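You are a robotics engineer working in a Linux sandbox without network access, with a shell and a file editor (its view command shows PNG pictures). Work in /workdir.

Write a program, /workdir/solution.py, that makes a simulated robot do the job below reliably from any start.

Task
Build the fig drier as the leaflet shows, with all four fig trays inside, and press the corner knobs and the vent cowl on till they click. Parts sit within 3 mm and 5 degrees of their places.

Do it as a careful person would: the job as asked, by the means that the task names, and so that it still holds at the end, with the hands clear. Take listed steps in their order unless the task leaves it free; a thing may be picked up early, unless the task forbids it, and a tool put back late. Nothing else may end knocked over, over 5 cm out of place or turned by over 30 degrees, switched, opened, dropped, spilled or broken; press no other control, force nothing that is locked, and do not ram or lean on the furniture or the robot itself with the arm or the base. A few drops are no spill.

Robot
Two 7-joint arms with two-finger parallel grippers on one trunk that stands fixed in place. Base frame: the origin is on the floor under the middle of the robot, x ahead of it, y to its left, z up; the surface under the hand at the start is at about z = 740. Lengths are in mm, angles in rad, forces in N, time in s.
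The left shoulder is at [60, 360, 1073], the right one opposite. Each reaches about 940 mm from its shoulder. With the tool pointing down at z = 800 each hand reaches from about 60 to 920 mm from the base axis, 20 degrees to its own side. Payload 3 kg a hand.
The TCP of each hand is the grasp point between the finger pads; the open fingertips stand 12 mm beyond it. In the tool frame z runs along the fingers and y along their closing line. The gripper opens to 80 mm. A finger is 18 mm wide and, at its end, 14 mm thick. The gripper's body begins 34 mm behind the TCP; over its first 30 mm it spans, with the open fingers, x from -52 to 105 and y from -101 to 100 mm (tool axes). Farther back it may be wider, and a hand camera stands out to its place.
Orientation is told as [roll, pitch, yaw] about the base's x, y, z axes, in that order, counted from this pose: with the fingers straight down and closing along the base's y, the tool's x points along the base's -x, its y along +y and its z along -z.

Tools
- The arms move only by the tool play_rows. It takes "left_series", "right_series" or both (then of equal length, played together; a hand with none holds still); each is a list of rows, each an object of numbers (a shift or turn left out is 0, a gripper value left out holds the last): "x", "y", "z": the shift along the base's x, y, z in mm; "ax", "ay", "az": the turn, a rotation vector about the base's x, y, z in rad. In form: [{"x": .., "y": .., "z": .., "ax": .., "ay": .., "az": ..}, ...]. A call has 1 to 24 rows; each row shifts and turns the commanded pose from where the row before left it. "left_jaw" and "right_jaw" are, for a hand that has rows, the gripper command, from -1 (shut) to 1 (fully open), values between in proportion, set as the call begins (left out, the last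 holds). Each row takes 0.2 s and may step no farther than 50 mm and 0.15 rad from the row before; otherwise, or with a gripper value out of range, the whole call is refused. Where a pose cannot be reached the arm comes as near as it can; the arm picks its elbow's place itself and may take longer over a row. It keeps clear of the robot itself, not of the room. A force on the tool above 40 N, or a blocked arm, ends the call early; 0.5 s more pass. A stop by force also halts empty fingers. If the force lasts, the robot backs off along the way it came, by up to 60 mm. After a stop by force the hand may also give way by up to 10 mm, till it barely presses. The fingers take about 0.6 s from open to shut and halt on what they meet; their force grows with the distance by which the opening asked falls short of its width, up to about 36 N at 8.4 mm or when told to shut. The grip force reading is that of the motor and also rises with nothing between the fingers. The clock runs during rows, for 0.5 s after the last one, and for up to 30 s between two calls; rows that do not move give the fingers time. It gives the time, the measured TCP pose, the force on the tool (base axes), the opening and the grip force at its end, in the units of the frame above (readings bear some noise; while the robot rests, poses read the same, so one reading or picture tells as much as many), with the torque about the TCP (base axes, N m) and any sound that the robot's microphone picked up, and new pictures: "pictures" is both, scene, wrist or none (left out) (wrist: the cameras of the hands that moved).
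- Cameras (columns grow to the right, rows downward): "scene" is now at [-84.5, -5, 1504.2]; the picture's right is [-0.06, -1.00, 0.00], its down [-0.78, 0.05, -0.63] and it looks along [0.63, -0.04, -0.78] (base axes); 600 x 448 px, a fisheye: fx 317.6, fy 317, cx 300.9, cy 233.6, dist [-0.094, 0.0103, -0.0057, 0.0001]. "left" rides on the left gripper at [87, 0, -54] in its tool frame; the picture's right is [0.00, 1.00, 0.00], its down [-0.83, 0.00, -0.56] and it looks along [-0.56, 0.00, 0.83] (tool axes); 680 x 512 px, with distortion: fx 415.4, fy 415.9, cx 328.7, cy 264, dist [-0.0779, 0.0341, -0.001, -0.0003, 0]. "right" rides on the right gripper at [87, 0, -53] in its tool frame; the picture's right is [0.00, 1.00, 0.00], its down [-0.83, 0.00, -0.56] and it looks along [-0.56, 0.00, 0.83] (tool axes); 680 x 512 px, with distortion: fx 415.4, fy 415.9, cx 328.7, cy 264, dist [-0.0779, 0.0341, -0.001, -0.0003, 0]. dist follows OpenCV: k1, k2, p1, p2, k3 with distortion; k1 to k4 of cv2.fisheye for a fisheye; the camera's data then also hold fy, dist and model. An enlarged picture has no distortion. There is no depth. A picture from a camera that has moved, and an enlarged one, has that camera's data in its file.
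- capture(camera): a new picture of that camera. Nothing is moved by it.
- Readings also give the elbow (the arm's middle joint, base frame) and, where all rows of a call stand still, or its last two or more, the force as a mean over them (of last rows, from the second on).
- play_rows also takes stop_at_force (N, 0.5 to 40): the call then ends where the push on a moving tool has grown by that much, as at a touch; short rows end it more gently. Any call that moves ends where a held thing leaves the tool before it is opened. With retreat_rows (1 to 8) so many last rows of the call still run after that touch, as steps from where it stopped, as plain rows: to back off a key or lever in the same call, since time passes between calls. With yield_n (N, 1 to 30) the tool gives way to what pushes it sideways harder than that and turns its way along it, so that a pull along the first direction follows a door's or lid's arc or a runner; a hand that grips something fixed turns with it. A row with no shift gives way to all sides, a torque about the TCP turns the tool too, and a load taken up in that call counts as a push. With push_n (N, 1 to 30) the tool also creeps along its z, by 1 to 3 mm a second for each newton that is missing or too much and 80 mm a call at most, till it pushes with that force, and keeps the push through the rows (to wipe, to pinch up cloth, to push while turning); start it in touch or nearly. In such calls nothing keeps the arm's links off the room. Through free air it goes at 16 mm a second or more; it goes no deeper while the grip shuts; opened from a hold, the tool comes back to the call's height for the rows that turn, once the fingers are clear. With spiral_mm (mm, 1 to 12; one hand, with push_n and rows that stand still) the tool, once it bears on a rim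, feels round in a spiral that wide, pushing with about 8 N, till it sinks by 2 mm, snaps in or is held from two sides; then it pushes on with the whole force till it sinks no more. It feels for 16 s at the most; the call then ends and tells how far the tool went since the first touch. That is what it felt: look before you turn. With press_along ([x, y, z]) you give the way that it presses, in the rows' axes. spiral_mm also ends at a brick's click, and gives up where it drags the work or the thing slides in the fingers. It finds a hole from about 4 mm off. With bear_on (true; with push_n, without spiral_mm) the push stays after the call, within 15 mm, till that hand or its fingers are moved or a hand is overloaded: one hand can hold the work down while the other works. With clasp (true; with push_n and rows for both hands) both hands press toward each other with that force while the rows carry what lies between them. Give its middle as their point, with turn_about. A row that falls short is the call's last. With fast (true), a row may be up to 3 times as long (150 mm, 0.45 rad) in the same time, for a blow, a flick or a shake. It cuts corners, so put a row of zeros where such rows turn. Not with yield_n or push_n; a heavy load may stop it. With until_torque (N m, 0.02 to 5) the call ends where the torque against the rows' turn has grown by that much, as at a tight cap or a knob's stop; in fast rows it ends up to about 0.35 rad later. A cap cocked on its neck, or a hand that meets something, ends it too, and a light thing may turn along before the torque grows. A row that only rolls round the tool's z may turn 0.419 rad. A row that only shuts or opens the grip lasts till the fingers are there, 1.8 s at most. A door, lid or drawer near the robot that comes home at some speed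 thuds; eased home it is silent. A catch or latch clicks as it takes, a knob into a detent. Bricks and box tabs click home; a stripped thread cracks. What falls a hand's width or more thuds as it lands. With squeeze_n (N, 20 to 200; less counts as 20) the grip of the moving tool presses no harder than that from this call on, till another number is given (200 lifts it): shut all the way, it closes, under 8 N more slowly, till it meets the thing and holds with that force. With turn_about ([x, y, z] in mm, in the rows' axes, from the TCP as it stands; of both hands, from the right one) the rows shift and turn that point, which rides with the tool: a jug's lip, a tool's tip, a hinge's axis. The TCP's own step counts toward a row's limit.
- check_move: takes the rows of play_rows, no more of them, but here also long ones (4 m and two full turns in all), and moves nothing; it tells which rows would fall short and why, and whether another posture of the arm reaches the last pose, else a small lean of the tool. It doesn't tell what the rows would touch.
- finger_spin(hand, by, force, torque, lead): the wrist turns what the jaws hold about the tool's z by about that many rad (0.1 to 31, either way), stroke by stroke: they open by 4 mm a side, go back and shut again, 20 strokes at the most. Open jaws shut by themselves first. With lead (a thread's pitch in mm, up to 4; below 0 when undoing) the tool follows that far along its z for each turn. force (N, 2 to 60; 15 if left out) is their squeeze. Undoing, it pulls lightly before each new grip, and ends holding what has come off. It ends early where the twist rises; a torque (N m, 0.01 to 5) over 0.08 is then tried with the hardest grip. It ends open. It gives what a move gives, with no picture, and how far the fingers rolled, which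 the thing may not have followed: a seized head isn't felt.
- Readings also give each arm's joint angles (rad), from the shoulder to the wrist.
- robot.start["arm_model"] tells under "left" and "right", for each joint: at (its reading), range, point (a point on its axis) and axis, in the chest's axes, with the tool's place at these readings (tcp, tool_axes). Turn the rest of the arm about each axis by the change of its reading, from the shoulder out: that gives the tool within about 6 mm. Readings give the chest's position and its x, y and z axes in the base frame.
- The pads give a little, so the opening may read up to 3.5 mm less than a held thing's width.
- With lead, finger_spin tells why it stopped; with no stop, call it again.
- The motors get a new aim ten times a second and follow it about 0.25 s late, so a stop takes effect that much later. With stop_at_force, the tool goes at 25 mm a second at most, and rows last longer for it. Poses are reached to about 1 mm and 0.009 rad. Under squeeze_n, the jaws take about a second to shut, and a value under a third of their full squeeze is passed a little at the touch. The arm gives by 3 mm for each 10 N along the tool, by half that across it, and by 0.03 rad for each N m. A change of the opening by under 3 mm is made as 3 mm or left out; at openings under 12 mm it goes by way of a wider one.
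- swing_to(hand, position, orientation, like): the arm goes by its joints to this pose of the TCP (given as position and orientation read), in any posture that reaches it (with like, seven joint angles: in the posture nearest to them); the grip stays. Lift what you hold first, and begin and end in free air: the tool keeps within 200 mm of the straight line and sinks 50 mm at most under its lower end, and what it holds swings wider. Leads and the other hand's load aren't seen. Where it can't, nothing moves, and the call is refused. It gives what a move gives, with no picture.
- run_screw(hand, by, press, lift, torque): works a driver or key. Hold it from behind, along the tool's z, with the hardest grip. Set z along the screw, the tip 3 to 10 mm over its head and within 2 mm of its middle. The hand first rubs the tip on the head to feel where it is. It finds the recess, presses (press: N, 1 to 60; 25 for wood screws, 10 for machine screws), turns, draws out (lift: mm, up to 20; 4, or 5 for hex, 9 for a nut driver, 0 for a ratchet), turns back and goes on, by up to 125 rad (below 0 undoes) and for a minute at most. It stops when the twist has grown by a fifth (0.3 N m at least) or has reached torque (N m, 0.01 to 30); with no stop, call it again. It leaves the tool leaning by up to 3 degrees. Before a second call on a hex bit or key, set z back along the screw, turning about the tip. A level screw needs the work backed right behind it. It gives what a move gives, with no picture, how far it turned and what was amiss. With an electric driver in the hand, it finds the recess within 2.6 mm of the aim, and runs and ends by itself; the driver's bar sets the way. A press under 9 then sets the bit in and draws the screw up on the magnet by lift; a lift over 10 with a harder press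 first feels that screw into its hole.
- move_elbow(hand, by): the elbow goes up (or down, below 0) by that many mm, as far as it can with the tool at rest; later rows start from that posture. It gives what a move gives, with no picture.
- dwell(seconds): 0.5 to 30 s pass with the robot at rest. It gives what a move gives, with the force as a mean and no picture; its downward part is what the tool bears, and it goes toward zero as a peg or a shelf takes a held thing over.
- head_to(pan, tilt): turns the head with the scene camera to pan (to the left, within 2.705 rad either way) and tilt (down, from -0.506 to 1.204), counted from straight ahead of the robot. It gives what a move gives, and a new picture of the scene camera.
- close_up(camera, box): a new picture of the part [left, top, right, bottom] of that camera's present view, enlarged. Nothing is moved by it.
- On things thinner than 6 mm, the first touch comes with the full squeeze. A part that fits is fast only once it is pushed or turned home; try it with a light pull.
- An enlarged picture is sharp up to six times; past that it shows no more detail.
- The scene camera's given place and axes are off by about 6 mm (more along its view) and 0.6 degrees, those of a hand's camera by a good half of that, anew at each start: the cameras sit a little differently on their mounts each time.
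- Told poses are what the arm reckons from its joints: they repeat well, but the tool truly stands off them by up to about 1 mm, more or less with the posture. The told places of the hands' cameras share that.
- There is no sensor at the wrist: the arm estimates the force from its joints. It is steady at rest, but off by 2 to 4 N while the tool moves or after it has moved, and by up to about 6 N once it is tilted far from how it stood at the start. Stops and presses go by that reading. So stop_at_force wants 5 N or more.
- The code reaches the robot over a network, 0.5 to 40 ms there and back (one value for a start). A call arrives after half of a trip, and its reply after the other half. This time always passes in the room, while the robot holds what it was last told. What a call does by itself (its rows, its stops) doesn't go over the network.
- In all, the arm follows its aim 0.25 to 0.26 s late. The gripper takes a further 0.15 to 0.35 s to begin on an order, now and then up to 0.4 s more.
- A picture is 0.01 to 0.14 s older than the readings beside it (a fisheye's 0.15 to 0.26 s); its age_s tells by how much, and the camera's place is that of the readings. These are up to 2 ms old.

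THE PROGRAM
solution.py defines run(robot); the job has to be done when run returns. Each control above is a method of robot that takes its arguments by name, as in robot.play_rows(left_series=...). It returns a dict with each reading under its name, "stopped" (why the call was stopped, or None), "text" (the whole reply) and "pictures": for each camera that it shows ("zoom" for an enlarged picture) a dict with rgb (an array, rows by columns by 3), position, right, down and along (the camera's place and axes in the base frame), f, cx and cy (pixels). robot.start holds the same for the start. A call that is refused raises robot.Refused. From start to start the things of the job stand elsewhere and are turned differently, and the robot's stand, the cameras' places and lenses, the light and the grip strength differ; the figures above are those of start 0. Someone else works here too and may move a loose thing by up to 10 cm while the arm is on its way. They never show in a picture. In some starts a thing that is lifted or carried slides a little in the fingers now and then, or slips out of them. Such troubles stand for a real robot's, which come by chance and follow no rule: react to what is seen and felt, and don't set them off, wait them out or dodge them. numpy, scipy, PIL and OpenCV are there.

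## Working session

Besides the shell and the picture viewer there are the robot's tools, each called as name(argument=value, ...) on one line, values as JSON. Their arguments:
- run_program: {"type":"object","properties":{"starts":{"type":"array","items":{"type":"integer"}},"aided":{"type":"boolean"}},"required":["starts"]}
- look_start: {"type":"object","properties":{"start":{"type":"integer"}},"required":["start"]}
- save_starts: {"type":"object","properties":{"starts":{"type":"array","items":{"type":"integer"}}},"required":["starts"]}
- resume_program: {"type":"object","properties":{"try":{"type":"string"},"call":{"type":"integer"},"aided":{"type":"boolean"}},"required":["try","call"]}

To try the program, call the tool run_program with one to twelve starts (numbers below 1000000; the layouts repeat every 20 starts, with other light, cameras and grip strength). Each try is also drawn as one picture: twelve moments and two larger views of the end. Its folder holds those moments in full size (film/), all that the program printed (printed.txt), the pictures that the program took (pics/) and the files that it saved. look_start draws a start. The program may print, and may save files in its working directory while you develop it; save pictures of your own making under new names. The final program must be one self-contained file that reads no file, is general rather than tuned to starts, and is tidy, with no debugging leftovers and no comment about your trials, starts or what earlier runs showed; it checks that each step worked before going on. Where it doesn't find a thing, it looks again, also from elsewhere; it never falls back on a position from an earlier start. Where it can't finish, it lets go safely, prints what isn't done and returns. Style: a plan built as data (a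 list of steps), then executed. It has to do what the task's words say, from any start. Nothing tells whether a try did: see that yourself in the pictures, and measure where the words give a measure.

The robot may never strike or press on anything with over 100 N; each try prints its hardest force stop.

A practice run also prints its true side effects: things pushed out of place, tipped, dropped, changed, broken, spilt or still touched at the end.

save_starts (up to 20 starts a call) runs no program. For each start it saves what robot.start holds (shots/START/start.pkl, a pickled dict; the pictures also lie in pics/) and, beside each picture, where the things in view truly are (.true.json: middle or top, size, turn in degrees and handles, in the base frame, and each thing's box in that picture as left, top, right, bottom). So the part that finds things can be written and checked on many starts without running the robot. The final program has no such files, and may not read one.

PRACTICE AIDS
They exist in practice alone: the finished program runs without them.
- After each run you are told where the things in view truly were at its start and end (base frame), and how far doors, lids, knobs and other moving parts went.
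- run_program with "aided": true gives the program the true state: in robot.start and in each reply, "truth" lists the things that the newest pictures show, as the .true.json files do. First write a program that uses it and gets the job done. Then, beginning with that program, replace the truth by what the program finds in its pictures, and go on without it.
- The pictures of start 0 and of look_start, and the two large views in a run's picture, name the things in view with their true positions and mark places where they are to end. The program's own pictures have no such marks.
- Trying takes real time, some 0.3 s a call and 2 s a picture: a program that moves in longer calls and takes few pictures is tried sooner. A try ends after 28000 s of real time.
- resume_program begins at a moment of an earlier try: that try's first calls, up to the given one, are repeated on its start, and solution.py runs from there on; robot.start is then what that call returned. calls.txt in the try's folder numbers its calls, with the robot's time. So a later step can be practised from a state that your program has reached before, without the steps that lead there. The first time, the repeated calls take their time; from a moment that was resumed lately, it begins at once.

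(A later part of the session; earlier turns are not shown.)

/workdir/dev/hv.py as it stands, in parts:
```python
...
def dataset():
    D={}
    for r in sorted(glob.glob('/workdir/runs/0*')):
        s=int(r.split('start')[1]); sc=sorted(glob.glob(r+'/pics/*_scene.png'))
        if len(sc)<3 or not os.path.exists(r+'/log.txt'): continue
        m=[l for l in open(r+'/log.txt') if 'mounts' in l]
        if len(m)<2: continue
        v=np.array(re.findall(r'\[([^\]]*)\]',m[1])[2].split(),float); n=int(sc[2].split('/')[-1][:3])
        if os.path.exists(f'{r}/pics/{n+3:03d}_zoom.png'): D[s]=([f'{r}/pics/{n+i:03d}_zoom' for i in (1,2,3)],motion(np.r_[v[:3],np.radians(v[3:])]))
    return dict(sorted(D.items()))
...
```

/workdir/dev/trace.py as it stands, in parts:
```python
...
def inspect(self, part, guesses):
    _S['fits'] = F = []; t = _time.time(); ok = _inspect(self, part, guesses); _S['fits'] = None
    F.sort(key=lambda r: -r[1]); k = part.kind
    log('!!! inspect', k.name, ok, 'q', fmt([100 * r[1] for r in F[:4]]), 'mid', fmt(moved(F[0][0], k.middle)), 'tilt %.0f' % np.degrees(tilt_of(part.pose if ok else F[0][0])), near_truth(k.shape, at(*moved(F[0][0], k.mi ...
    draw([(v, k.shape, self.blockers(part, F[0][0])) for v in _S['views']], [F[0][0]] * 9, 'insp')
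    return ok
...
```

```bash
cd /workdir && ls runs/*/insp*.pkl | wc -l; grep -H "!!! inspect" runs/0{3,2}*/log.txt | sed 's/runs\///; s/\/log.txt//; s/!!! inspect //' | cut -c1-170
```

```text
233
033_start10:281 fig tray True q [50.9 50.9 29.3 25.9] mid [608.6 509.6 750.2] tilt 0 true [608.0, 510.0] z740.0 yaw104.0 tilt0 18s
033_start15:234 fig tray True q [65.4 65.2 27.9 26.4] mid [850.8 262.5 750.7] tilt 0 true [849.0, 262.0] z740.0 yaw-89.0 tilt0 11s
033_start9:70 fig tray True q [61.6 61.5 32.0 31.7] mid [836.4 182.3 750.0] tilt 0 true [836.0, 183.0] z740.0 yaw-140.0 tilt0 12s
033_start9:97 fig tray True q [60.7 60.5 30.9 29.6] mid [836.7 181.3 750.1] tilt 0 true [836.0, 182.0] z740.0 yaw-139.0 tilt0 10s
034_start0:121 side frame True q [57.7 57.7 48.6 47.9] mid [648.1 -78.9 772.5] tilt 99 true [648.0, -80.0] z737.0 yaw7.0 tilt99 37s
034_start0:165 side frame True q [61.1 61.0 45.6 45.5] mid [651.0 -80.1 772.5] tilt 100 true [651.0, -81.0] z737.0 yaw7.0 tilt100 38s
034_start0:297 side frame True q [76.7 76.6 53.8 53.8] mid [840.9 -368.3 840.1] tilt 12 true [841.0, -369.0] z747.0 yaw-88.0 tilt12 24s
034_start0:377 fly screen True q [60.7 60.5 56.5 56.3] mid [758.6 -194.5 807.1] tilt 93 true [766.0, -195.0] z740.0 yaw3.0 tilt3 18s
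034_start13:191 fly screen True q [47.6 46.9 41.2 38.7] mid [797.0 -69.6 759.7] tilt 87 true [797.0, -71.0] z740.0 yaw82.0 tilt92 20s
034_start13:223 fly screen True q [67.4 67.3 59.0 52.3] mid [834.0 -178.4 813.5] tilt 0 true [834.0, -180.0] z745.0 yaw0.0 tilt0 13s
034_start17:190 side frame True q [61.1 49.7 49.5 46.6] mid [597.9 30.9 833.1] tilt 0 true [599.0, 32.0] z744.0 yaw-92.0 tilt0 45s
034_start17:298 fly screen True q [56.2 55.7 55.0 48.0] mid [659.8 105.4 829.3] tilt 0 true [661.0, 106.0] z758.0 yaw87.0 tilt0 33s
034_start18:206 fly screen False q [70.0 69.1 68.7 44.2] mid [827.8 -179.7 807.1] tilt 90 true [835.0, -180.0] z745.0 yaw0.0 tilt0 16s
034_start18:218 fly screen True q [56.1 55.5 51.5 51.5] mid [646.5 -14.1 827.0] tilt 1 true [647.0, -16.0] z758.0 yaw0.0 tilt0 23s
034_start19:116 side frame False q [17.8 17.3 16.8 16.6] mid [674.3 -201.4 813.4] tilt 93 true [835.0, -236.0] z748.0 yaw90.0 tilt0 43s
034_start19:130 side frame False q [18.9 17.9 17.7 17.3] mid [706.1 -183.8 806.1] tilt 72 true [835.0, -236.0] z748.0 yaw90.0 tilt0 49s
034_start19:149 side frame False q [23.6 19.8 19.8 18.7] mid [655.7 -165.1 786.1] tilt 90 true [835.0, -236.0] z748.0 yaw90.0 tilt0 57s
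034_start19:172 side frame False q [22.2 19.6 17.9 17.4] mid [701.4 -309.6 846.4] tilt 92 true [835.0, -236.0] z748.0 yaw90.0 tilt0 31s
034_start19:181 side frame False q [20.8 20.7 20.4 20.3] mid [699.4 -288.5 907.6] tilt 28 true [835.0, -236.0] z748.0 yaw90.0 tilt0 32s
034_start19:192 side frame False q [17.5 17.0 16.7 16.5] mid [686.1 -292.3 860.6] tilt 15 true [835.0, -236.0] z748.0 yaw90.0 tilt0 36s
034_start19:218 side frame False q [39.8 38.4 30.9 27.2] mid [668.2 -79.2 723.3] tilt 91 true [835.0, -236.0] z748.0 yaw90.0 tilt0 36s
034_start19:229 side frame False q [24.7 22.8 21.2 18.7] mid [653.2 -47.1 780.1] tilt 90 true [835.0, -236.0] z748.0 yaw90.0 tilt0 41s
034_start19:249 side frame False q [21.6 21.0 19.7 19.1] mid [656.2 -2.2 752.4] tilt 92 true [835.0, -236.0] z748.0 yaw90.0 tilt0 31s
034_start19:260 side frame False q [22.8 21.0 17.0 16.7] mid [653.2 9.1 779.5] tilt 89 true [835.0, -236.0] z748.0 yaw90.0 tilt0 36s
034_start19:279 side frame False q [23.7 22.0 21.6 21.1] mid [621.7 279.6 893.5] tilt 103 true [835.0, -236.0] z748.0 yaw90.0 tilt0 28s
034_start19:290 side frame False q [24.6 23.9 22.1 22.0] mid [644.7 348.2 890.3] tilt 103 true [835.0, -236.0] z748.0 yaw90.0 tilt0 36s
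034_start19:300 side frame False q [25.3 25.2 24.2 23.9] mid [649.7 319.7 929.6] tilt 88 true [835.0, -236.0] z748.0 yaw90.0 tilt0 34s
034_start19:321 side frame False q [18.0 17.5 17.4 17.1] mid [711.2 -204.4 814.3] tilt 94 true [835.0, -236.0] z748.0 yaw90.0 tilt0 41s
034_start19:337 side frame False q [18.2 17.2 17.0 16.5] mid [664.1 -165.1 779.3] tilt 129 true [835.0, -236.0] z748.0 yaw90.0 tilt0 50s
034_start19:356 side frame False q [20.5 19.8 19.6 19.6] mid [676.6 -271.8 873.3] tilt 90 true [835.0, -236.0] z748.0 yaw90.0 tilt0 28s
034_start19:365 side frame False q [22.6 21.9 21.5 21.4] mid [733.4 -293.0 915.2] tilt 153 true [835.0, -236.0] z748.0 yaw90.0 tilt0 30s
034_start19:376 side frame False q [33.7 17.8 17.7 17.5] mid [659.7 -276.7 873.9] tilt 88 true [835.0, -236.0] z748.0 yaw90.0 tilt0 34s
034_start19:402 side frame False q [20.3 19.7 19.6 18.8] mid [653.4 -70.4 780.2] tilt 89 true [835.0, -236.0] z748.0 yaw90.0 tilt0 38s
034_start19:413 side frame False q [17.5 17.1 16.3 16.1] mid [646.7 -23.3 775.0] tilt 90 true [835.0, -236.0] z748.0 yaw90.0 tilt0 36s
034_start19:433 side frame False q [24.8 19.6 18.2 17.1] mid [655.4 -10.8 758.2] tilt 109 true [835.0, -236.0] z748.0 yaw90.0 tilt0 31s
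034_start19:453 side frame False q [21.7 21.7 20.9 20.7] mid [628.9 325.0 904.5] tilt 72 true [835.0, -236.0] z748.0 yaw90.0 tilt0 30s
034_start19:466 side frame False q [24.1 23.5 23.4 23.4] mid [645.7 297.1 902.8] tilt 90 true [835.0, -236.0] z748.0 yaw90.0 tilt0 40s
034_start19:475 side frame False q [25.6 24.2 24.2 23.5] mid [699.4 322.7 909.4] tilt 48 true [835.0, -236.0] z748.0 yaw90.0 tilt0 33s
034_start19:498 side frame False q [19.2 18.8 18.5 18.2] mid [689.7 -170.5 798.6] tilt 138 true [835.0, -236.0] z748.0 yaw90.0 tilt0 47s
034_start19:512 side frame False q [18.6 18.3 17.4 16.8] mid [688.5 -196.2 822.4] tilt 112 true [835.0, -236.0] z748.0 yaw90.0 tilt0 48s
034_start19:526 side frame False q [32.6 31.1 28.5 26.0] mid [909.1 -734.0 799.2] tilt 100 true [1004.0, -300.0] z729.0 yaw51.0 tilt103 24s
034_start19:534 side frame False q [22.4 21.4 20.8 20.6] mid [710.4 -290.8 899.0] tilt 6 true [835.0, -236.0] z748.0 yaw90.0 tilt0 34s
034_start19:543 side frame False q [20.9 20.3 20.3 20.2] mid [679.6 -266.9 882.3] tilt 82 true [835.0, -236.0] z748.0 yaw90.0 tilt0 34s
034_start19:570 side frame False q [40.6 37.6 27.0 26.2] mid [665.9 -93.2 733.9] tilt 95 true [835.0, -236.0] z748.0 yaw90.0 tilt0 36s
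034_start19:581 side frame False q [22.6 22.1 19.5 18.9] mid [652.9 -53.3 765.4] tilt 92 true [835.0, -236.0] z748.0 yaw90.0 tilt0 41s
034_start19:601 side frame False q [26.0 24.2 22.8 20.0] mid [652.6 -25.3 745.9] tilt 90 true [835.0, -236.0] z748.0 yaw90.0 tilt0 35s
034_start19:621 side frame False q [23.7 22.9 22.0 21.9] mid [628.0 291.8 897.7] tilt 81 true [835.0, -236.0] z748.0 yaw90.0 tilt0 34s
034_start19:630 side frame False q [27.6 25.3 24.4 22.9] mid [660.3 305.6 880.7] tilt 138 true [835.0, -236.0] z748.0 yaw90.0 tilt0 36s
034_start19:640 side frame False q [27.0 24.7 24.3 24.2] mid [672.7 315.2 940.4] tilt 126 true [835.0, -236.0] z748.0 yaw90.0 tilt0 35s
034_start19:663 side frame False q [18.0 17.4 17.4 16.4] mid [676.4 -184.7 797.8] tilt 89 true [835.0, -236.0] z748.0 yaw90.0 tilt0 44s
034_start19:681 side frame False q [18.4 17.0 16.9 16.8] mid [685.8 -154.3 758.5] tilt 122 true [835.0, -236.0] z748.0 yaw90.0 tilt0 55s
034_start19:700 side frame False q [23.1 22.9 22.7 21.7] mid [688.3 -264.7 872.1] tilt 91 true [835.0, -236.0] z748.0 yaw90.0 tilt0 27s
034_start19:709 side frame False q [21.2 21.1 21.1 20.9] mid [722.4 -288.6 889.3] tilt 30 true [835.0, -236.0] z748.0 yaw90.0 tilt0 31s
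034_start19:714 side frame True q [45.0 27.8 26.7 26.2] mid [898.6 -728.0 782.9] tilt 76 true [1004.0, -300.0] z729.0 yaw51.0 tilt103 29s
034_start19:734 side frame False q [27.9 27.7 26.6 26.6] mid [825.1 -758.7 827.8] tilt 35 true [1004.0, -300.0] z729.0 yaw51.0 tilt103 18s
034_start19:738 side frame False q [41.5 28.5 22.1 22.0] mid [860.9 -789.0 801.2] tilt 85 true [1004.0, -300.0] z729.0 yaw51.0 tilt103 22s
034_start19:742 side frame False q [37.9 28.3 28.2 27.9] mid [795.1 -739.9 801.8] tilt 99 true [1004.0, -300.0] z729.0 yaw51.0 tilt103 21s
034_start19:759 side frame False q [22.9 21.9 20.5 20.4] mid [693.9 -270.1 862.1] tilt 103 true [835.0, -236.0] z748.0 yaw90.0 tilt0 27s
034_start19:768 side frame False q [21.0 20.7 20.6 20.5] mid [710.1 -294.8 903.5] tilt 9 true [835.0, -236.0] z748.0 yaw90.0 tilt0 31s
034_start19:773 side frame True q [42.2 34.3 30.3 27.2] mid [908.8 -732.4 776.9] tilt 92 true [1004.0, -300.0] z729.0 yaw51.0 tilt103 26s
034_start19:804 side frame True q [44.9 44.2 37.8 37.5] mid [949.9 -256.7 781.8] tilt 147 true [1004.0, -300.0] z729.0 yaw52.0 tilt103 12s
034_start9:194 side frame True q [61.7 61.6 46.4 39.6] mid [564.0 15.1 831.5] tilt 0 true [563.0, 15.0] z744.0 yaw-180.0 tilt0 43s
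034_start9:307 fly screen True q [53.6 53.5 49.3 47.1] mid [755.3 -149.0 761.8] tilt 101 true [754.0, -149.0] z743.0 yaw23.0 tilt100 23s
034_start9:419 fly screen True q [49.7 49.6 46.8 46.6] mid [621.5 -107.8 797.3] tilt 67 true [629.0, -113.0] z748.0 yaw97.0 tilt102 30s
034_start9:469 fly screen True q [47.3 45.9 45.0 44.8] mid [622.6 -109.4 799.9] tilt 56 true [630.0, -114.0] z748.0 yaw97.0 tilt91 36s
034_start9:522 fly screen True q [43.8 41.1 40.8 39.9] mid [637.4 -110.2 798.7] tilt 57 true [629.0, -116.0] z748.0 yaw96.0 tilt90 30s
034_start9:573 fly screen True q [47.6 47.5 43.8 43.1] mid [633.2 -104.0 784.8] tilt 68 true [625.0, -110.0] z748.0 yaw95.0 tilt90 31s
034_start9:621 fly screen True q [45.5 45.1 44.6 44.6] mid [626.9 -110.5 781.7] tilt 92 true [626.0, -110.0] z748.0 yaw95.0 tilt91 30s
034_start9:678 fly screen True q [46.9 46.6 40.1 40.0] mid [633.3 -108.4 782.0] tilt 106 true [632.0, -107.0] z748.0 yaw102.0 tilt106 29s
034_start9:728 fly screen True q [44.5 44.4 43.4 43.4] mid [633.1 -107.9 782.2] tilt 100 true [632.0, -107.0] z748.0 yaw103.0 tilt99 31s
034_start9:772 fly screen True q [46.6 46.6 42.7 40.6] mid [633.1 -108.0 782.3] tilt 100 true [632.0, -107.0] z748.0 yaw103.0 tilt99 31s
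034_start9:818 fly screen True q [42.8 42.7 42.0 41.7] mid [633.5 -107.9 782.9] tilt 100 true [632.0, -107.0] z748.0 yaw103.0 tilt99 32s
035_start9:420 fly screen True q [44.1 43.8 40.7 39.4] mid [618.0 -111.1 795.3] tilt 90 true [617.0, -110.0] z748.0 yaw88.0 tilt90 27s
035_start9:479 fly screen True q [49.3 49.1 43.9 43.3] mid [588.8 -132.5 757.8] tilt 93 true [588.0, -132.0] z748.0 yaw130.0 tilt92 35s
035_start9:522 fly screen True q [45.7 45.6 39.3 38.1] mid [588.8 -132.3 757.9] tilt 93 true [588.0, -132.0] z748.0 yaw130.0 tilt92 26s
035_start9:570 fly screen True q [45.7 45.7 38.9 38.7] mid [583.6 -136.4 757.8] tilt 92 true [583.0, -135.0] z748.0 yaw127.0 tilt92 26s
035_start9:619 fly screen True q [46.1 42.6 37.4 37.0] mid [581.5 -137.6 757.8] tilt 92 true [581.0, -137.0] z748.0 yaw127.0 tilt92 27s
035_start9:722 fly screen True q [51.0 50.8 43.8 38.1] mid [567.5 -370.0 752.2] tilt 99 true [567.0, -370.0] z735.0 yaw73.0 tilt99 25s
035_start9:764 fly screen True q [46.2 45.6 41.3 41.0] mid [573.0 -363.8 752.8] tilt 98 true [571.0, -364.0] z736.0 yaw70.0 tilt98 25s
036_start20:160 corner knob True q [50.4 49.5 49.2 48.8] mid [919.6 -468.9 750.2] tilt 0 true [921.0, -467.0] z740.0 yaw43.0 tilt0 22s
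036_start22:221 fig tray True q [60.3 60.2 30.1 27.6] mid [787.4 282.3 750.0] tilt 0 true [788.0, 283.0] z740.0 yaw17.0 tilt0 17s
036_start23:402 drier roof True q [83.2 83.1 27.8 20.7] mid [634.2 -238.0 750.9] tilt 0 true [633.0, -237.0] z740.0 yaw-90.0 tilt0 35s
036_start24:101 side frame True q [72.5 72.3 46.5 45.7] mid [833.7 -383.9 835.1] tilt 0 true [834.0, -383.0] z748.0 yaw-90.0 tilt0 18s
036_start24:555 vent cowl False q [17.2 16.8 16.6 14.5] mid [584.6 -494.4 1045.0] tilt 78 true [601.0, -443.0] z740.0 yaw9.0 tilt0 34s
036_start24:567 vent cowl False q [16.5 16.2 16.1 16.0] mid [452.7 -709.7 810.4] tilt 55 true [601.0, -443.0] z740.0 yaw9.0 tilt0 50s
036_start24:579 vent cowl False q [18.4 17.7 17.3 16.1] mid [539.3 -395.3 1004.7] tilt 62 true [601.0, -443.0] z740.0 yaw9.0 tilt0 55s
036_start24:593 vent cowl False q [29.9 22.7 21.3 20.4] mid [845.5 -613.5 998.4] tilt 59 true [601.0, -443.0] z740.0 yaw9.0 tilt0 20s
036_start24:599 vent cowl False q [19.9 19.8 19.7 19.6] mid [653.7 -555.4 1057.3] tilt 57 true [601.0, -443.0] z740.0 yaw9.0 tilt0 28s
036_start24:608 vent cowl False q [29.0 23.4 21.8 19.9] mid [675.2 -758.4 795.7] tilt 60 true [601.0, -443.0] z740.0 yaw9.0 tilt0 41s
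036_start24:623 vent cowl False q [35.8 35.0 34.3 33.8] mid [973.8 27.0 771.6] tilt 79 true [601.0, -443.0] z740.0 yaw9.0 tilt0 16s
036_start24:632 vent cowl False q [22.9 22.8 22.7 22.4] mid [668.5 -218.2 1035.2] tilt 10 true [601.0, -443.0] z740.0 yaw9.0 tilt0 37s
036_start24:640 vent cowl False q [30.2 19.3 19.0 19.0] mid [770.6 54.1 978.5] tilt 69 true [601.0, -443.0] z740.0 yaw9.0 tilt0 36s
036_start24:653 vent cowl False q [40.8 35.4 34.1 33.8] mid [948.4 122.7 822.2] tilt 56 true [601.0, -443.0] z740.0 yaw9.0 tilt0 10s
036_start24:657 vent cowl False q [27.0 26.7 26.5 25.6] mid [951.4 264.3 809.0] tilt 139 true [601.0, -443.0] z740.0 yaw9.0 tilt0 20s
036_start24:667 vent cowl False q [39.8 39.8 37.4 34.2] mid [956.4 436.9 797.0] tilt 123 true [601.0, -443.0] z740.0 yaw9.0 tilt0 9s
036_start24:669 vent cowl False q [39.4 37.2 35.5 34.2] mid [945.3 441.2 842.5] tilt 60 true [601.0, -443.0] z740.0 yaw9.0 tilt0 10s
036_start24:671 vent cowl False q [38.7 34.7 33.9 33.7] mid [963.1 268.3 806.4] tilt 22 true [601.0, -443.0] z740.0 yaw9.0 tilt0 10s
036_start24:696 vent cowl False q [18.9 15.9 15.2 14.9] mid [452.1 -709.0 811.3] tilt 56 true [601.0, -443.0] z740.0 yaw9.0 tilt0 41s
036_start24:703 vent cowl False q [38.7 30.9 27.8 26.5] mid [860.5 -289.4 750.3] tilt 50 true [601.0, -443.0] z740.0 yaw9.0 tilt0 39s
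036_start24:711 vent cowl False q [16.8 16.8 16.3 15.4] mid [583.6 -516.6 1048.8] tilt 78 true [601.0, -443.0] z740.0 yaw9.0 tilt0 34s
036_start24:729 vent cowl False q [29.8 22.1 21.3 20.3] mid [669.4 -556.9 1060.6] tilt 56 true [601.0, -443.0] z740.0 yaw9.0 tilt0 22s
036_start24:733 vent cowl False q [24.0 23.0 22.5 20.1] mid [878.6 -653.9 1008.3] tilt 82 true [601.0, -443.0] z740.0 yaw9.0 tilt0 22s
036_start24:741 vent cowl False q [26.3 21.5 21.5 21.1] mid [670.0 -764.6 783.6] tilt 60 true [601.0, -443.0] z740.0 yaw9.0 tilt0 33s
036_start24:756 vent cowl False q [41.9 37.7 35.1 34.7] mid [969.1 25.6 802.4] tilt 132 true [601.0, -443.0] z740.0 yaw9.0 tilt0 14s
036_start24:763 vent cowl False q [24.4 24.4 20.9 18.8] mid [803.1 64.6 895.4] tilt 70 true [601.0, -443.0] z740.0 yaw9.0 tilt0 27s
036_start24:770 vent cowl False q [31.0 20.7 20.4 20.0] mid [802.0 68.0 1041.2] tilt 60 true [601.0, -443.0] z740.0 yaw9.0 tilt0 28s
036_start24:784 vent cowl False q [31.4 30.9 30.8 29.9] mid [971.1 96.3 775.9] tilt 91 true [601.0, -443.0] z740.0 yaw9.0 tilt0 10s
036_start24:788 vent cowl False q [29.9 27.8 24.6 24.6] mid [982.3 195.9 801.8] tilt 88 true [601.0, -443.0] z740.0 yaw9.0 tilt0 17s
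036_start24:792 vent cowl False q [39.7 34.3 30.6 27.3] mid [977.3 279.2 732.3] tilt 59 true [601.0, -443.0] z740.0 yaw9.0 tilt0 18s
036_start24:804 vent cowl False q [37.0 34.1 27.6 27.1] mid [957.3 429.5 796.4] tilt 62 true [601.0, -443.0] z740.0 yaw9.0 tilt0 16s
036_start24:806 vent cowl False q [38.9 33.8 33.4 33.2] mid [969.6 267.5 798.0] tilt 25 true [601.0, -443.0] z740.0 yaw9.0 tilt0 11s
036_start24:808 vent cowl False q [35.2 33.5 31.4 30.2] mid [984.8 424.3 854.5] tilt 57 true [601.0, -443.0] z740.0 yaw9.0 tilt0 9s
< truncated lines 114-120 >
....8 31.9] mid [985.2 26.4 759.7] tilt 80 true [601.0, -443.0] z740.0 yaw9.0 tilt0 12s
036_start24:896 vent cowl False q [23.5 23.3 16.6 16.6] mid [802.8 69.5 898.5] tilt 71 true [601.0, -443.0] z740.0 yaw9.0 tilt0 28s
036_start24:904 vent cowl False q [29.9 28.5 27.0 27.0] mid [673.2 -241.1 1017.1] tilt 60 true [601.0, -443.0] z740.0 yaw9.0 tilt0 40s
036_start24:920 vent cowl False q [40.4 38.9 36.2 35.3] mid [973.2 98.0 772.4] tilt 89 true [601.0, -443.0] z740.0 yaw9.0 tilt0 11s
036_start24:924 vent cowl False q [31.4 28.9 26.5 26.1] mid [992.7 225.2 756.0] tilt 20 true [601.0, -443.0] z740.0 yaw9.0 tilt0 22s
036_start24:928 vent cowl False q [30.5 28.2 25.8 25.6] mid [942.9 225.7 812.4] tilt 67 true [601.0, -443.0] z740.0 yaw9.0 tilt0 22s
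036_start24:940 vent cowl False q [39.9 32.0 31.0 26.4] mid [973.7 428.3 737.3] tilt 59 true [601.0, -443.0] z740.0 yaw9.0 tilt0 15s
036_start24:942 vent cowl True q [49.6 36.9 36.0 32.6] mid [973.0 459.0 850.6] tilt 92 true [601.0, -443.0] z740.0 yaw9.0 tilt0 10s
036_start24:965 vent cowl True q [50.1 48.0 37.6 35.6] mid [988.6 193.6 766.4] tilt 88 true [601.0, -443.0] z740.0 yaw9.0 tilt0 8s
036_start25:111 side frame True q [60.7 60.2 39.5 36.3] mid [836.5 -332.5 833.9] tilt 0 true [835.0, -334.0] z748.0 yaw-90.0 tilt0 18s
036_start25:188 side frame True q [65.4 65.3 43.8 40.1] mid [836.1 -186.2 834.2] tilt 0 true [835.0, -186.0] z748.0 yaw90.0 tilt0 17s
036_start26:204 fig tray True q [62.5 62.4 29.9 25.4] mid [580.1 411.9 760.2] tilt 9 true [581.0, 412.0] z740.0 yaw-1.0 tilt10 23s
036_start26:333 fig tray True q [57.6 57.5 31.2 31.0] mid [841.6 302.9 748.9] tilt 0 true [843.0, 303.0] z740.0 yaw-176.0 tilt0 15s
036_start31:145 corner knob True q [46.0 45.8 45.6 45.4] mid [928.7 -416.9 751.4] tilt 1 true [931.0, -415.0] z740.0 yaw100.0 tilt0 29s
036_start32:127 fig tray True q [52.9 52.9 28.2 27.7] mid [593.5 -30.2 748.4] tilt 0 true [594.0, -31.0] z740.0 yaw-84.0 tilt0 29s
036_start32:589 corner knob True q [59.1 57.7 57.4 57.1] mid [854.5 -140.3 749.0] tilt 1 true [855.0, -142.0] z740.0 yaw-80.0 tilt0 21s
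036_start32:612 corner knob True q [65.3 64.8 64.5 64.1] mid [854.8 -141.2 745.6] tilt 178 true [855.0, -142.0] z740.0 yaw-80.0 tilt0 19s
037_start24:534 vent cowl True q [70.6 69.8 35.3 35.1] mid [600.2 -443.7 757.3] tilt 0 true [601.0, -443.0] z740.0 yaw9.0 tilt0 33s
037_start31:365 fly screen True q [59.1 58.6 55.0 54.0] mid [833.5 -134.9 812.4] tilt 3 true [835.0, -133.0] z745.0 yaw0.0 tilt3 11s
037_start32:130 fig tray True q [47.2 46.8 25.7 25.4] mid [593.4 -30.4 748.4] tilt 0 true [594.0, -31.0] z740.0 yaw-84.0 tilt0 29s
037_start32:170 fig tray True q [43.1 42.6 30.3 26.9] mid [600.6 51.4 749.6] tilt 0 true [601.0, 50.0] z740.0 yaw-79.0 tilt0 23s
037_start32:561 corner knob False q [25.6 25.0 22.5 22.1] mid [661.6 166.2 811.1] tilt 80 true [589.0, 78.0] z908.0 yaw-147.0 tilt0 42s
037_start32:572 corner knob False q [34.2 31.5 25.6 24.5] mid [682.0 153.9 794.2] tilt 73 true [589.0, 78.0] z908.0 yaw-147.0 tilt0 36s
037_start32:583 corner knob False q [39.6 37.7 37.6 37.3] mid [638.5 155.7 926.7] tilt 90 true [589.0, 78.0] z908.0 yaw-147.0 tilt0 32s
037_start32:601 corner knob False q [37.6 33.8 32.7 32.1] mid [736.9 759.8 756.0] tilt 69 true [589.0, 78.0] z908.0 yaw-147.0 tilt0 21s
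037_start32:607 corner knob False q [44.5 43.4 42.4 37.2] mid [815.4 661.0 737.8] tilt 89 true [589.0, 78.0] z908.0 yaw-147.0 tilt0 19s
037_start32:627 corner knob False q [30.4 29.2 27.7 27.0] mid [737.8 -21.2 926.3] tilt 65 true [589.0, 78.0] z908.0 yaw-147.0 tilt0 30s
037_start32:645 corner knob True q [64.6 63.9 63.6 63.4] mid [854.9 -140.5 744.9] tilt 179 true [855.0, -142.0] z740.0 yaw-80.0 tilt0 16s
037_start33:158 side frame True q [58.2 57.8 41.6 41.2] mid [835.6 -137.6 834.3] tilt 0 true [835.0, -137.0] z748.0 yaw90.0 tilt0 20s
037_start37:194 side frame False q [25.2 24.8 24.3 24.1] mid [649.4 86.4 784.1] tilt 96 true [599.0, 30.0] z744.0 yaw-92.0 tilt0 31s
037_start37:209 side frame True q [64.6 64.5 46.2 44.1] mid [599.9 29.6 832.0] tilt 0 true [599.0, 30.0] z744.0 yaw-92.0 tilt0 44s
037_start39:284 fig tray True q [50.7 50.7 24.4 21.9] mid [594.0 335.9 749.7] tilt 0 true [594.0, 337.0] z740.0 yaw105.0 tilt0 22s
022_start10:125 side frame False q [33.3 27.0 26.0 25.5] mid [558.6 63.9 831.0] tilt 6 true [564.0, 64.0] z744.0 yaw175.0 tilt0 16s
022_start10:142 side frame False q [28.2 28.2 25.3 24.3] mid [554.9 63.5 832.9] tilt 172 true [564.0, 64.0] z744.0 yaw175.0 tilt0 21s
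022_start10:167 side frame False q [24.8 24.7 23.5 22.0] mid [562.7 80.8 834.0] tilt 173 true [564.0, 64.0] z744.0 yaw175.0 tilt0 20s
022_start10:183 side frame False q [23.5 23.4 23.3 22.9] mid [558.3 81.2 830.5] tilt 88 true [564.0, 64.0] z744.0 yaw175.0 tilt0 18s
022_start10:198 side frame False q [19.1 18.8 18.4 18.0] mid [552.6 10.4 833.3] tilt 171 true [564.0, 64.0] z744.0 yaw175.0 tilt0 16s
022_start10:222 side frame False q [19.2 18.6 18.0 17.9] mid [561.4 4.9 836.1] tilt 87 true [564.0, 64.0] z744.0 yaw175.0 tilt0 20s
022_start10:237 side frame False q [19.1 18.4 17.9 17.7] mid [576.9 6.6 859.3] tilt 167 true [564.0, 64.0] z744.0 yaw175.0 tilt0 18s
022_start10:252 side frame False q [18.5 18.2 18.0 17.4] mid [588.5 10.7 837.6] tilt 100 true [564.0, 64.0] z744.0 yaw175.0 tilt0 21s
022_start10:270 side frame False q [16.8 16.2 16.1 15.7] mid [626.9 287.6 873.0] tilt 20 true [564.0, 64.0] z744.0 yaw175.0 tilt0 11s
022_start10:281 side frame False q [18.9 18.4 18.3 17.8] mid [629.4 316.7 864.9] tilt 65 true [564.0, 64.0] z744.0 yaw175.0 tilt0 14s
022_start10:292 side frame False q [19.2 18.8 18.8 18.3] mid [647.1 312.5 886.7] tilt 50 true [564.0, 64.0] z744.0 yaw175.0 tilt0 15s
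022_start10:305 side frame False q [30.5 28.2 18.3 15.9] mid [909.5 -578.0 793.2] tilt 90 true [718.0, 51.0] z744.0 yaw-5.0 tilt0 5s
022_start10:311 side frame False q [20.1 15.9 15.8 13.0] mid [839.4 -580.4 790.0] tilt 147 true [718.0, 51.0] z744.0 yaw-5.0 tilt0 7s
022_start10:315 side frame False q [15.7 15.5 12.0 10.6] mid [894.9 -607.3 806.9] tilt 12 true [718.0, 51.0] z744.0 yaw-5.0 tilt0 5s
022_start10:348 side frame False q [32.9 28.5 26.6 25.9] mid [558.7 63.8 831.7] tilt 4 true [564.0, 64.0] z744.0 yaw175.0 tilt0 21s
022_start10:364 side frame False q [26.6 26.0 25.7 23.2] mid [548.4 64.2 827.6] tilt 176 true [564.0, 64.0] z744.0 yaw175.0 tilt0 20s
022_start10:389 side frame False q [25.5 23.4 21.7 21.4] mid [562.9 80.7 834.5] tilt 172 true [564.0, 64.0] z744.0 yaw175.0 tilt0 22s
022_start10:404 side frame False q [19.3 18.6 18.0 18.0] mid [547.8 5.6 830.5] tilt 87 true [564.0, 64.0] z744.0 yaw175.0 tilt0 18s
022_start10:421 side frame False q [24.3 23.0 22.3 21.7] mid [554.3 62.1 831.8] tilt 167 true [564.0, 64.0] z744.0 yaw175.0 tilt0 23s
022_start10:445 side frame False q [19.7 17.9 17.4 17.4] mid [555.5 11.4 830.8] tilt 91 true [564.0, 64.0] z744.0 yaw175.0 tilt0 18s
022_start10:460 side frame False q [20.2 18.8 17.8 17.8] mid [558.0 10.8 835.7] tilt 89 true [564.0, 64.0] z744.0 yaw175.0 tilt0 17s
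022_start10:475 side frame False q [19.5 18.3 18.2 17.9] mid [578.4 4.3 857.6] tilt 165 true [564.0, 64.0] z744.0 yaw175.0 tilt0 18s
022_start10:493 side frame False q [17.4 17.1 17.1 16.5] mid [625.7 297.5 882.4] tilt 149 true [564.0, 64.0] z744.0 yaw175.0 tilt0 12s
022_start10:504 side frame False q [16.8 16.6 16.5 15.9] mid [634.1 298.6 894.4] tilt 107 true [564.0, 64.0] z744.0 yaw175.0 tilt0 14s
022_start10:515 side frame False q [18.9 18.6 17.5 16.9] mid [636.7 312.9 855.8] tilt 127 true [564.0, 64.0] z744.0 yaw175.0 tilt0 15s
022_start10:528 side frame False q [14.0 13.7 11.8 11.8] mid [890.9 -608.2 807.7] tilt 90 true [718.0, 51.0] z744.0 yaw-5.0 tilt0 5s
022_start10:532 side frame False q [30.3 25.8 20.4 15.6] mid [911.6 -577.8 793.1] tilt 90 true [718.0, 51.0] z744.0 yaw-5.0 tilt0 5s
022_start10:536 side frame False q [12.8 12.5 11.3 10.7] mid [891.8 -614.1 808.7] tilt 19 true [718.0, 51.0] z744.0 yaw-5.0 tilt0 4s
022_start10:569 side frame False q [34.6 29.5 28.8 27.0] mid [559.0 63.2 832.1] tilt 4 true [564.0, 64.0] z744.0 yaw175.0 tilt0 17s
022_start10:594 side frame False q [24.8 23.3 22.6 22.2] mid [561.6 82.0 834.4] tilt 173 true [564.0, 64.0] z744.0 yaw175.0 tilt0 19s
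022_start10:610 side frame False q [22.6 22.3 21.9 21.6] mid [557.6 80.7 836.9] tilt 96 true [564.0, 64.0] z744.0 yaw175.0 tilt0 17s
022_start10:625 side frame False q [19.6 19.0 18.7 18.6] mid [547.3 6.2 830.7] tilt 87 true [564.0, 64.0] z744.0 yaw175.0 tilt0 15s
022_start10:649 side frame False q [19.7 19.1 17.8 17.8] mid [558.6 10.4 833.5] tilt 91 true [564.0, 64.0] z744.0 yaw175.0 tilt0 17s
022_start10:664 side frame False q [19.4 18.2 17.9 17.7] mid [568.4 6.1 829.9] tilt 15 true [564.0, 64.0] z744.0 yaw175.0 tilt0 14s
022_start10:679 side frame False q [17.9 17.9 17.7 17.4] mid [568.3 4.3 838.7] tilt 167 true [564.0, 64.0] z744.0 yaw175.0 tilt0 15s
022_start10:697 side frame False q [17.5 17.5 16.6 15.7] mid [627.1 291.6 875.0] tilt 31 true [564.0, 64.0] z744.0 yaw175.0 tilt0 10s
022_start10:708 side frame False q [17.7 17.6 17.3 17.2] mid [631.8 318.7 865.7] tilt 120 true [564.0, 64.0] z744.0 yaw175.0 tilt0 12s
022_start10:719 side frame False q [19.0 18.0 17.9 17.3] mid [665.2 309.0 894.8] tilt 63 true [718.0, 51.0] z744.0 yaw-5.0 tilt0 13s
022_start10:732 side frame False q [15.3 14.8 13.7 11.9] mid [901.6 -610.2 786.8] tilt 178 true [718.0, 51.0] z744.0 yaw-5.0 tilt0 4s
022_start10:736 side frame False q [18.2 18.0 17.3 15.9] mid [905.0 -579.2 787.9] tilt 90 true [718.0, 51.0] z744.0 yaw-5.0 tilt0 4s
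022_start10:742 side frame False q [27.6 23.2 13.2 13.1] mid [849.5 -584.5 789.3] tilt 32 true [718.0, 51.0] z744.0 yaw-5.0 tilt0 6s
022_start10:775 side frame False q [34.3 27.1 26.4 22.5] mid [558.6 63.6 832.0] tilt 4 true [564.0, 64.0] z744.0 yaw175.0 tilt0 18s
022_start10:791 side frame False q [30.0 29.0 28.0 27.6] mid [546.0 64.7 832.6] tilt 4 true [564.0, 64.0] z744.0 yaw175.0 tilt0 18s
022_start10:816 side frame False q [24.4 23.8 23.3 23.0] mid [557.4 82.3 835.9] tilt 87 true [564.0, 64.0] z744.0 yaw175.0 tilt0 20s
022_start10:832 side frame False q [23.5 23.5 22.3 21.9] mid [557.7 82.4 835.3] tilt 94 true [564.0, 64.0] z744.0 yaw175.0 tilt0 17s
022_start10:847 side frame False q [22.7 22.4 21.4 21.2] mid [551.3 59.8 838.4] tilt 171 true [564.0, 64.0] z744.0 yaw175.0 tilt0 16s
022_start10:871 side frame False q [20.5 18.5 17.8 17.7] mid [558.6 11.6 832.5] tilt 92 true [564.0, 64.0] z744.0 yaw175.0 tilt0 17s
022_start10:886 side frame False q [18.5 17.5 17.5 17.2] mid [566.2 -11.9 825.5] tilt 34 true [564.0, 64.0] z744.0 yaw175.0 tilt0 16s
022_start10:901 side frame False q [17.6 17.2 16.4 15.5] mid [615.6 19.4 835.4] tilt 127 true [564.0, 64.0] z744.0 yaw175.0 tilt0 15s
022_start10:919 side frame False q [18.9 17.6 17.5 16.8] mid [633.5 312.9 860.6] tilt 56 true [564.0, 64.0] z744.0 yaw175.0 tilt0 11s
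022_start10:930 side frame False q [17.5 17.2 16.2 15.8] mid [627.6 291.3 867.8] tilt 28 true [564.0, 64.0] z744.0 yaw175.0 tilt0 13s
022_start10:941 side frame False q [19.3 17.9 17.8 17.3] mid [649.9 319.1 906.3] tilt 116 true [564.0, 64.0] z744.0 yaw175.0 tilt0 13s
022_start10:954 side frame False q [15.7 14.5 13.8 13.2] mid [904.7 -615.6 797.0] tilt 8 true [718.0, 51.0] z744.0 yaw-5.0 tilt0 4s
022_start10:958 side frame False q [18.1 17.7 16.3 15.7] mid [906.5 -570.9 798.8] tilt 94 true [718.0, 51.0] z744.0 yaw-5.0 tilt0 4s
022_start10:962 side frame False q [12.4 12.3 11.5 10.6] mid [893.3 -613.1 818.2] tilt 178 true [718.0, 51.0] z744.0 yaw-5.0 tilt0 4s
022_start10:995 side frame False q [30.2 26.7 26.4 24.8] mid [546.2 64.4 832.5] tilt 4 true [564.0, 64.0] z744.0 yaw175.0 tilt0 18s
022_start10:1020 side frame False q [23.9 23.9 23.9 22.6] mid [556.2 79.2 823.9] tilt 11 true [564.0, 64.0] z744.0 yaw175.0 tilt0 20s
022_start10:1036 side frame False q [22.0 21.8 21.2 21.0] mid [553.6 60.1 834.8] tilt 164 true [564.0, 64.0] z744.0 yaw175.0 tilt0 18s
022_start10:1051 side frame False q [26.2 22.6 20.0 19.5] mid [561.2 68.2 838.6] tilt 175 true [564.0, 64.0] z744.0 yaw175.0 tilt0 16s
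022_start10:1075 side frame False q [18.8 18.5 18.3 17.3] mid [556.7 7.9 833.5] tilt 87 true [564.0, 64.0] z744.0 yaw175.0 tilt0 17s
022_start10:1090 side frame False q [18.6 18.6 18.1 18.0] mid [576.9 4.5 859.8] tilt 166 true [564.0, 64.0] z744.0 yaw175.0 tilt0 15s
022_start10:1105 side frame False q [19.5 19.3 17.9 17.5] mid [556.8 8.5 830.3] tilt 92 true [564.0, 64.0] z744.0 yaw175.0 tilt0 16s
022_start10:1123 side frame False q [20.6 19.1 17.2 17.1] mid [626.1 295.8 848.5] tilt 91 true [564.0, 64.0] z744.0 yaw175.0 tilt0 11s
022_start10:1134 side frame False q [17.0 16.7 16.5 15.8] mid [626.6 315.8 876.2] tilt 107 true [564.0, 64.0] z744.0 yaw175.0 tilt0 13s
022_start10:1145 side frame False q [17.4 16.9 16.4 16.1] mid [627.0 299.8 871.1] tilt 153 true [564.0, 64.0] z744.0 yaw175.0 tilt0 13s
022_start10:1158 side frame False q [13.0 12.5 12.3 11.9] mid [895.8 -611.8 813.5] tilt 90 true [718.0, 51.0] z744.0 yaw-5.0 tilt0 4s
022_start10:1164 side frame False q [21.0 19.0 13.9 12.3] mid [843.5 -577.9 793.8] tilt 90 true [718.0, 51.0] z744.0 yaw-5.0 tilt0 6s
022_start10:1168 side frame False q [20.7 18.6 16.9 15.7] mid [916.9 -579.2 787.6] tilt 88 true [718.0, 51.0] z744.0 yaw-5.0 tilt0 5s
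022_start2:418 corner knob True q [58.1 56.6 53.8 44.1] mid [663.1 -232.9 750.7] tilt 90 true [663.0, -233.0] z735.0 yaw66.0 tilt90 25s
028_start10:127 side frame True q [51.8 51.5 40.1 39.6] mid [583.7 66.4 832.0] tilt 0 true [583.0, 67.0] z744.0 yaw177.0 tilt0 28s
028_start10:323 fig tray True q [66.6 66.6 32.9 32.4] mid [806.7 495.5 749.3] tilt 0 true [806.0, 497.0] z740.0 yaw-70.0 tilt0 9s
028_start10:350 fig tray True q [57.5 57.5 32.2 31.5] mid [803.6 474.0 749.7] tilt 0 true [803.0, 474.0] z740.0 yaw-79.0 tilt0 10s
028_start10:376 fig tray True q [67.5 67.5 33.8 32.7] mid [842.7 539.2 750.2] tilt 0 true [842.0, 540.0] z740.0 yaw-90.0 tilt0 10s
028_start10:401 fig tray True q [65.1 65.1 32.3 29.2] mid [841.1 537.9 750.5] tilt 0 true [840.0, 539.0] z740.0 yaw-90.0 tilt0 10s
028_start10:624 corner knob True q [53.3 53.2 53.2 53.1] mid [680.4 -141.9 746.8] tilt 180 true [680.0, -141.0] z740.0 yaw22.0 tilt0 34s
028_start10:671 corner knob True q [57.9 57.5 57.5 56.9] mid [687.1 -178.2 752.2] tilt 91 true [686.0, -178.0] z738.0 yaw-109.0 tilt90 39s
028_start14:121 side frame True q [57.0 56.6 44.4 38.7] mid [619.7 9.1 831.0] tilt 0 true [619.0, 8.0] z744.0 yaw-179.0 tilt0 26s
028_start2:132 fly screen True q [73.8 73.8 71.6 63.5] mid [835.5 -279.9 814.0] tilt 0 true [836.0, -280.0] z745.0 yaw0.0 tilt0 8s
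028_start9:198 side frame True q [62.6 44.8 43.9 43.1] mid [607.5 13.5 831.5] tilt 0 true [606.0, 14.0] z744.0 yaw180.0 tilt0 25s
028_start9:240 side frame True q [67.2 67.2 47.2 47.0] mid [607.7 12.9 831.5] tilt 0 true [607.0, 13.0] z744.0 yaw180.0 tilt0 27s
```

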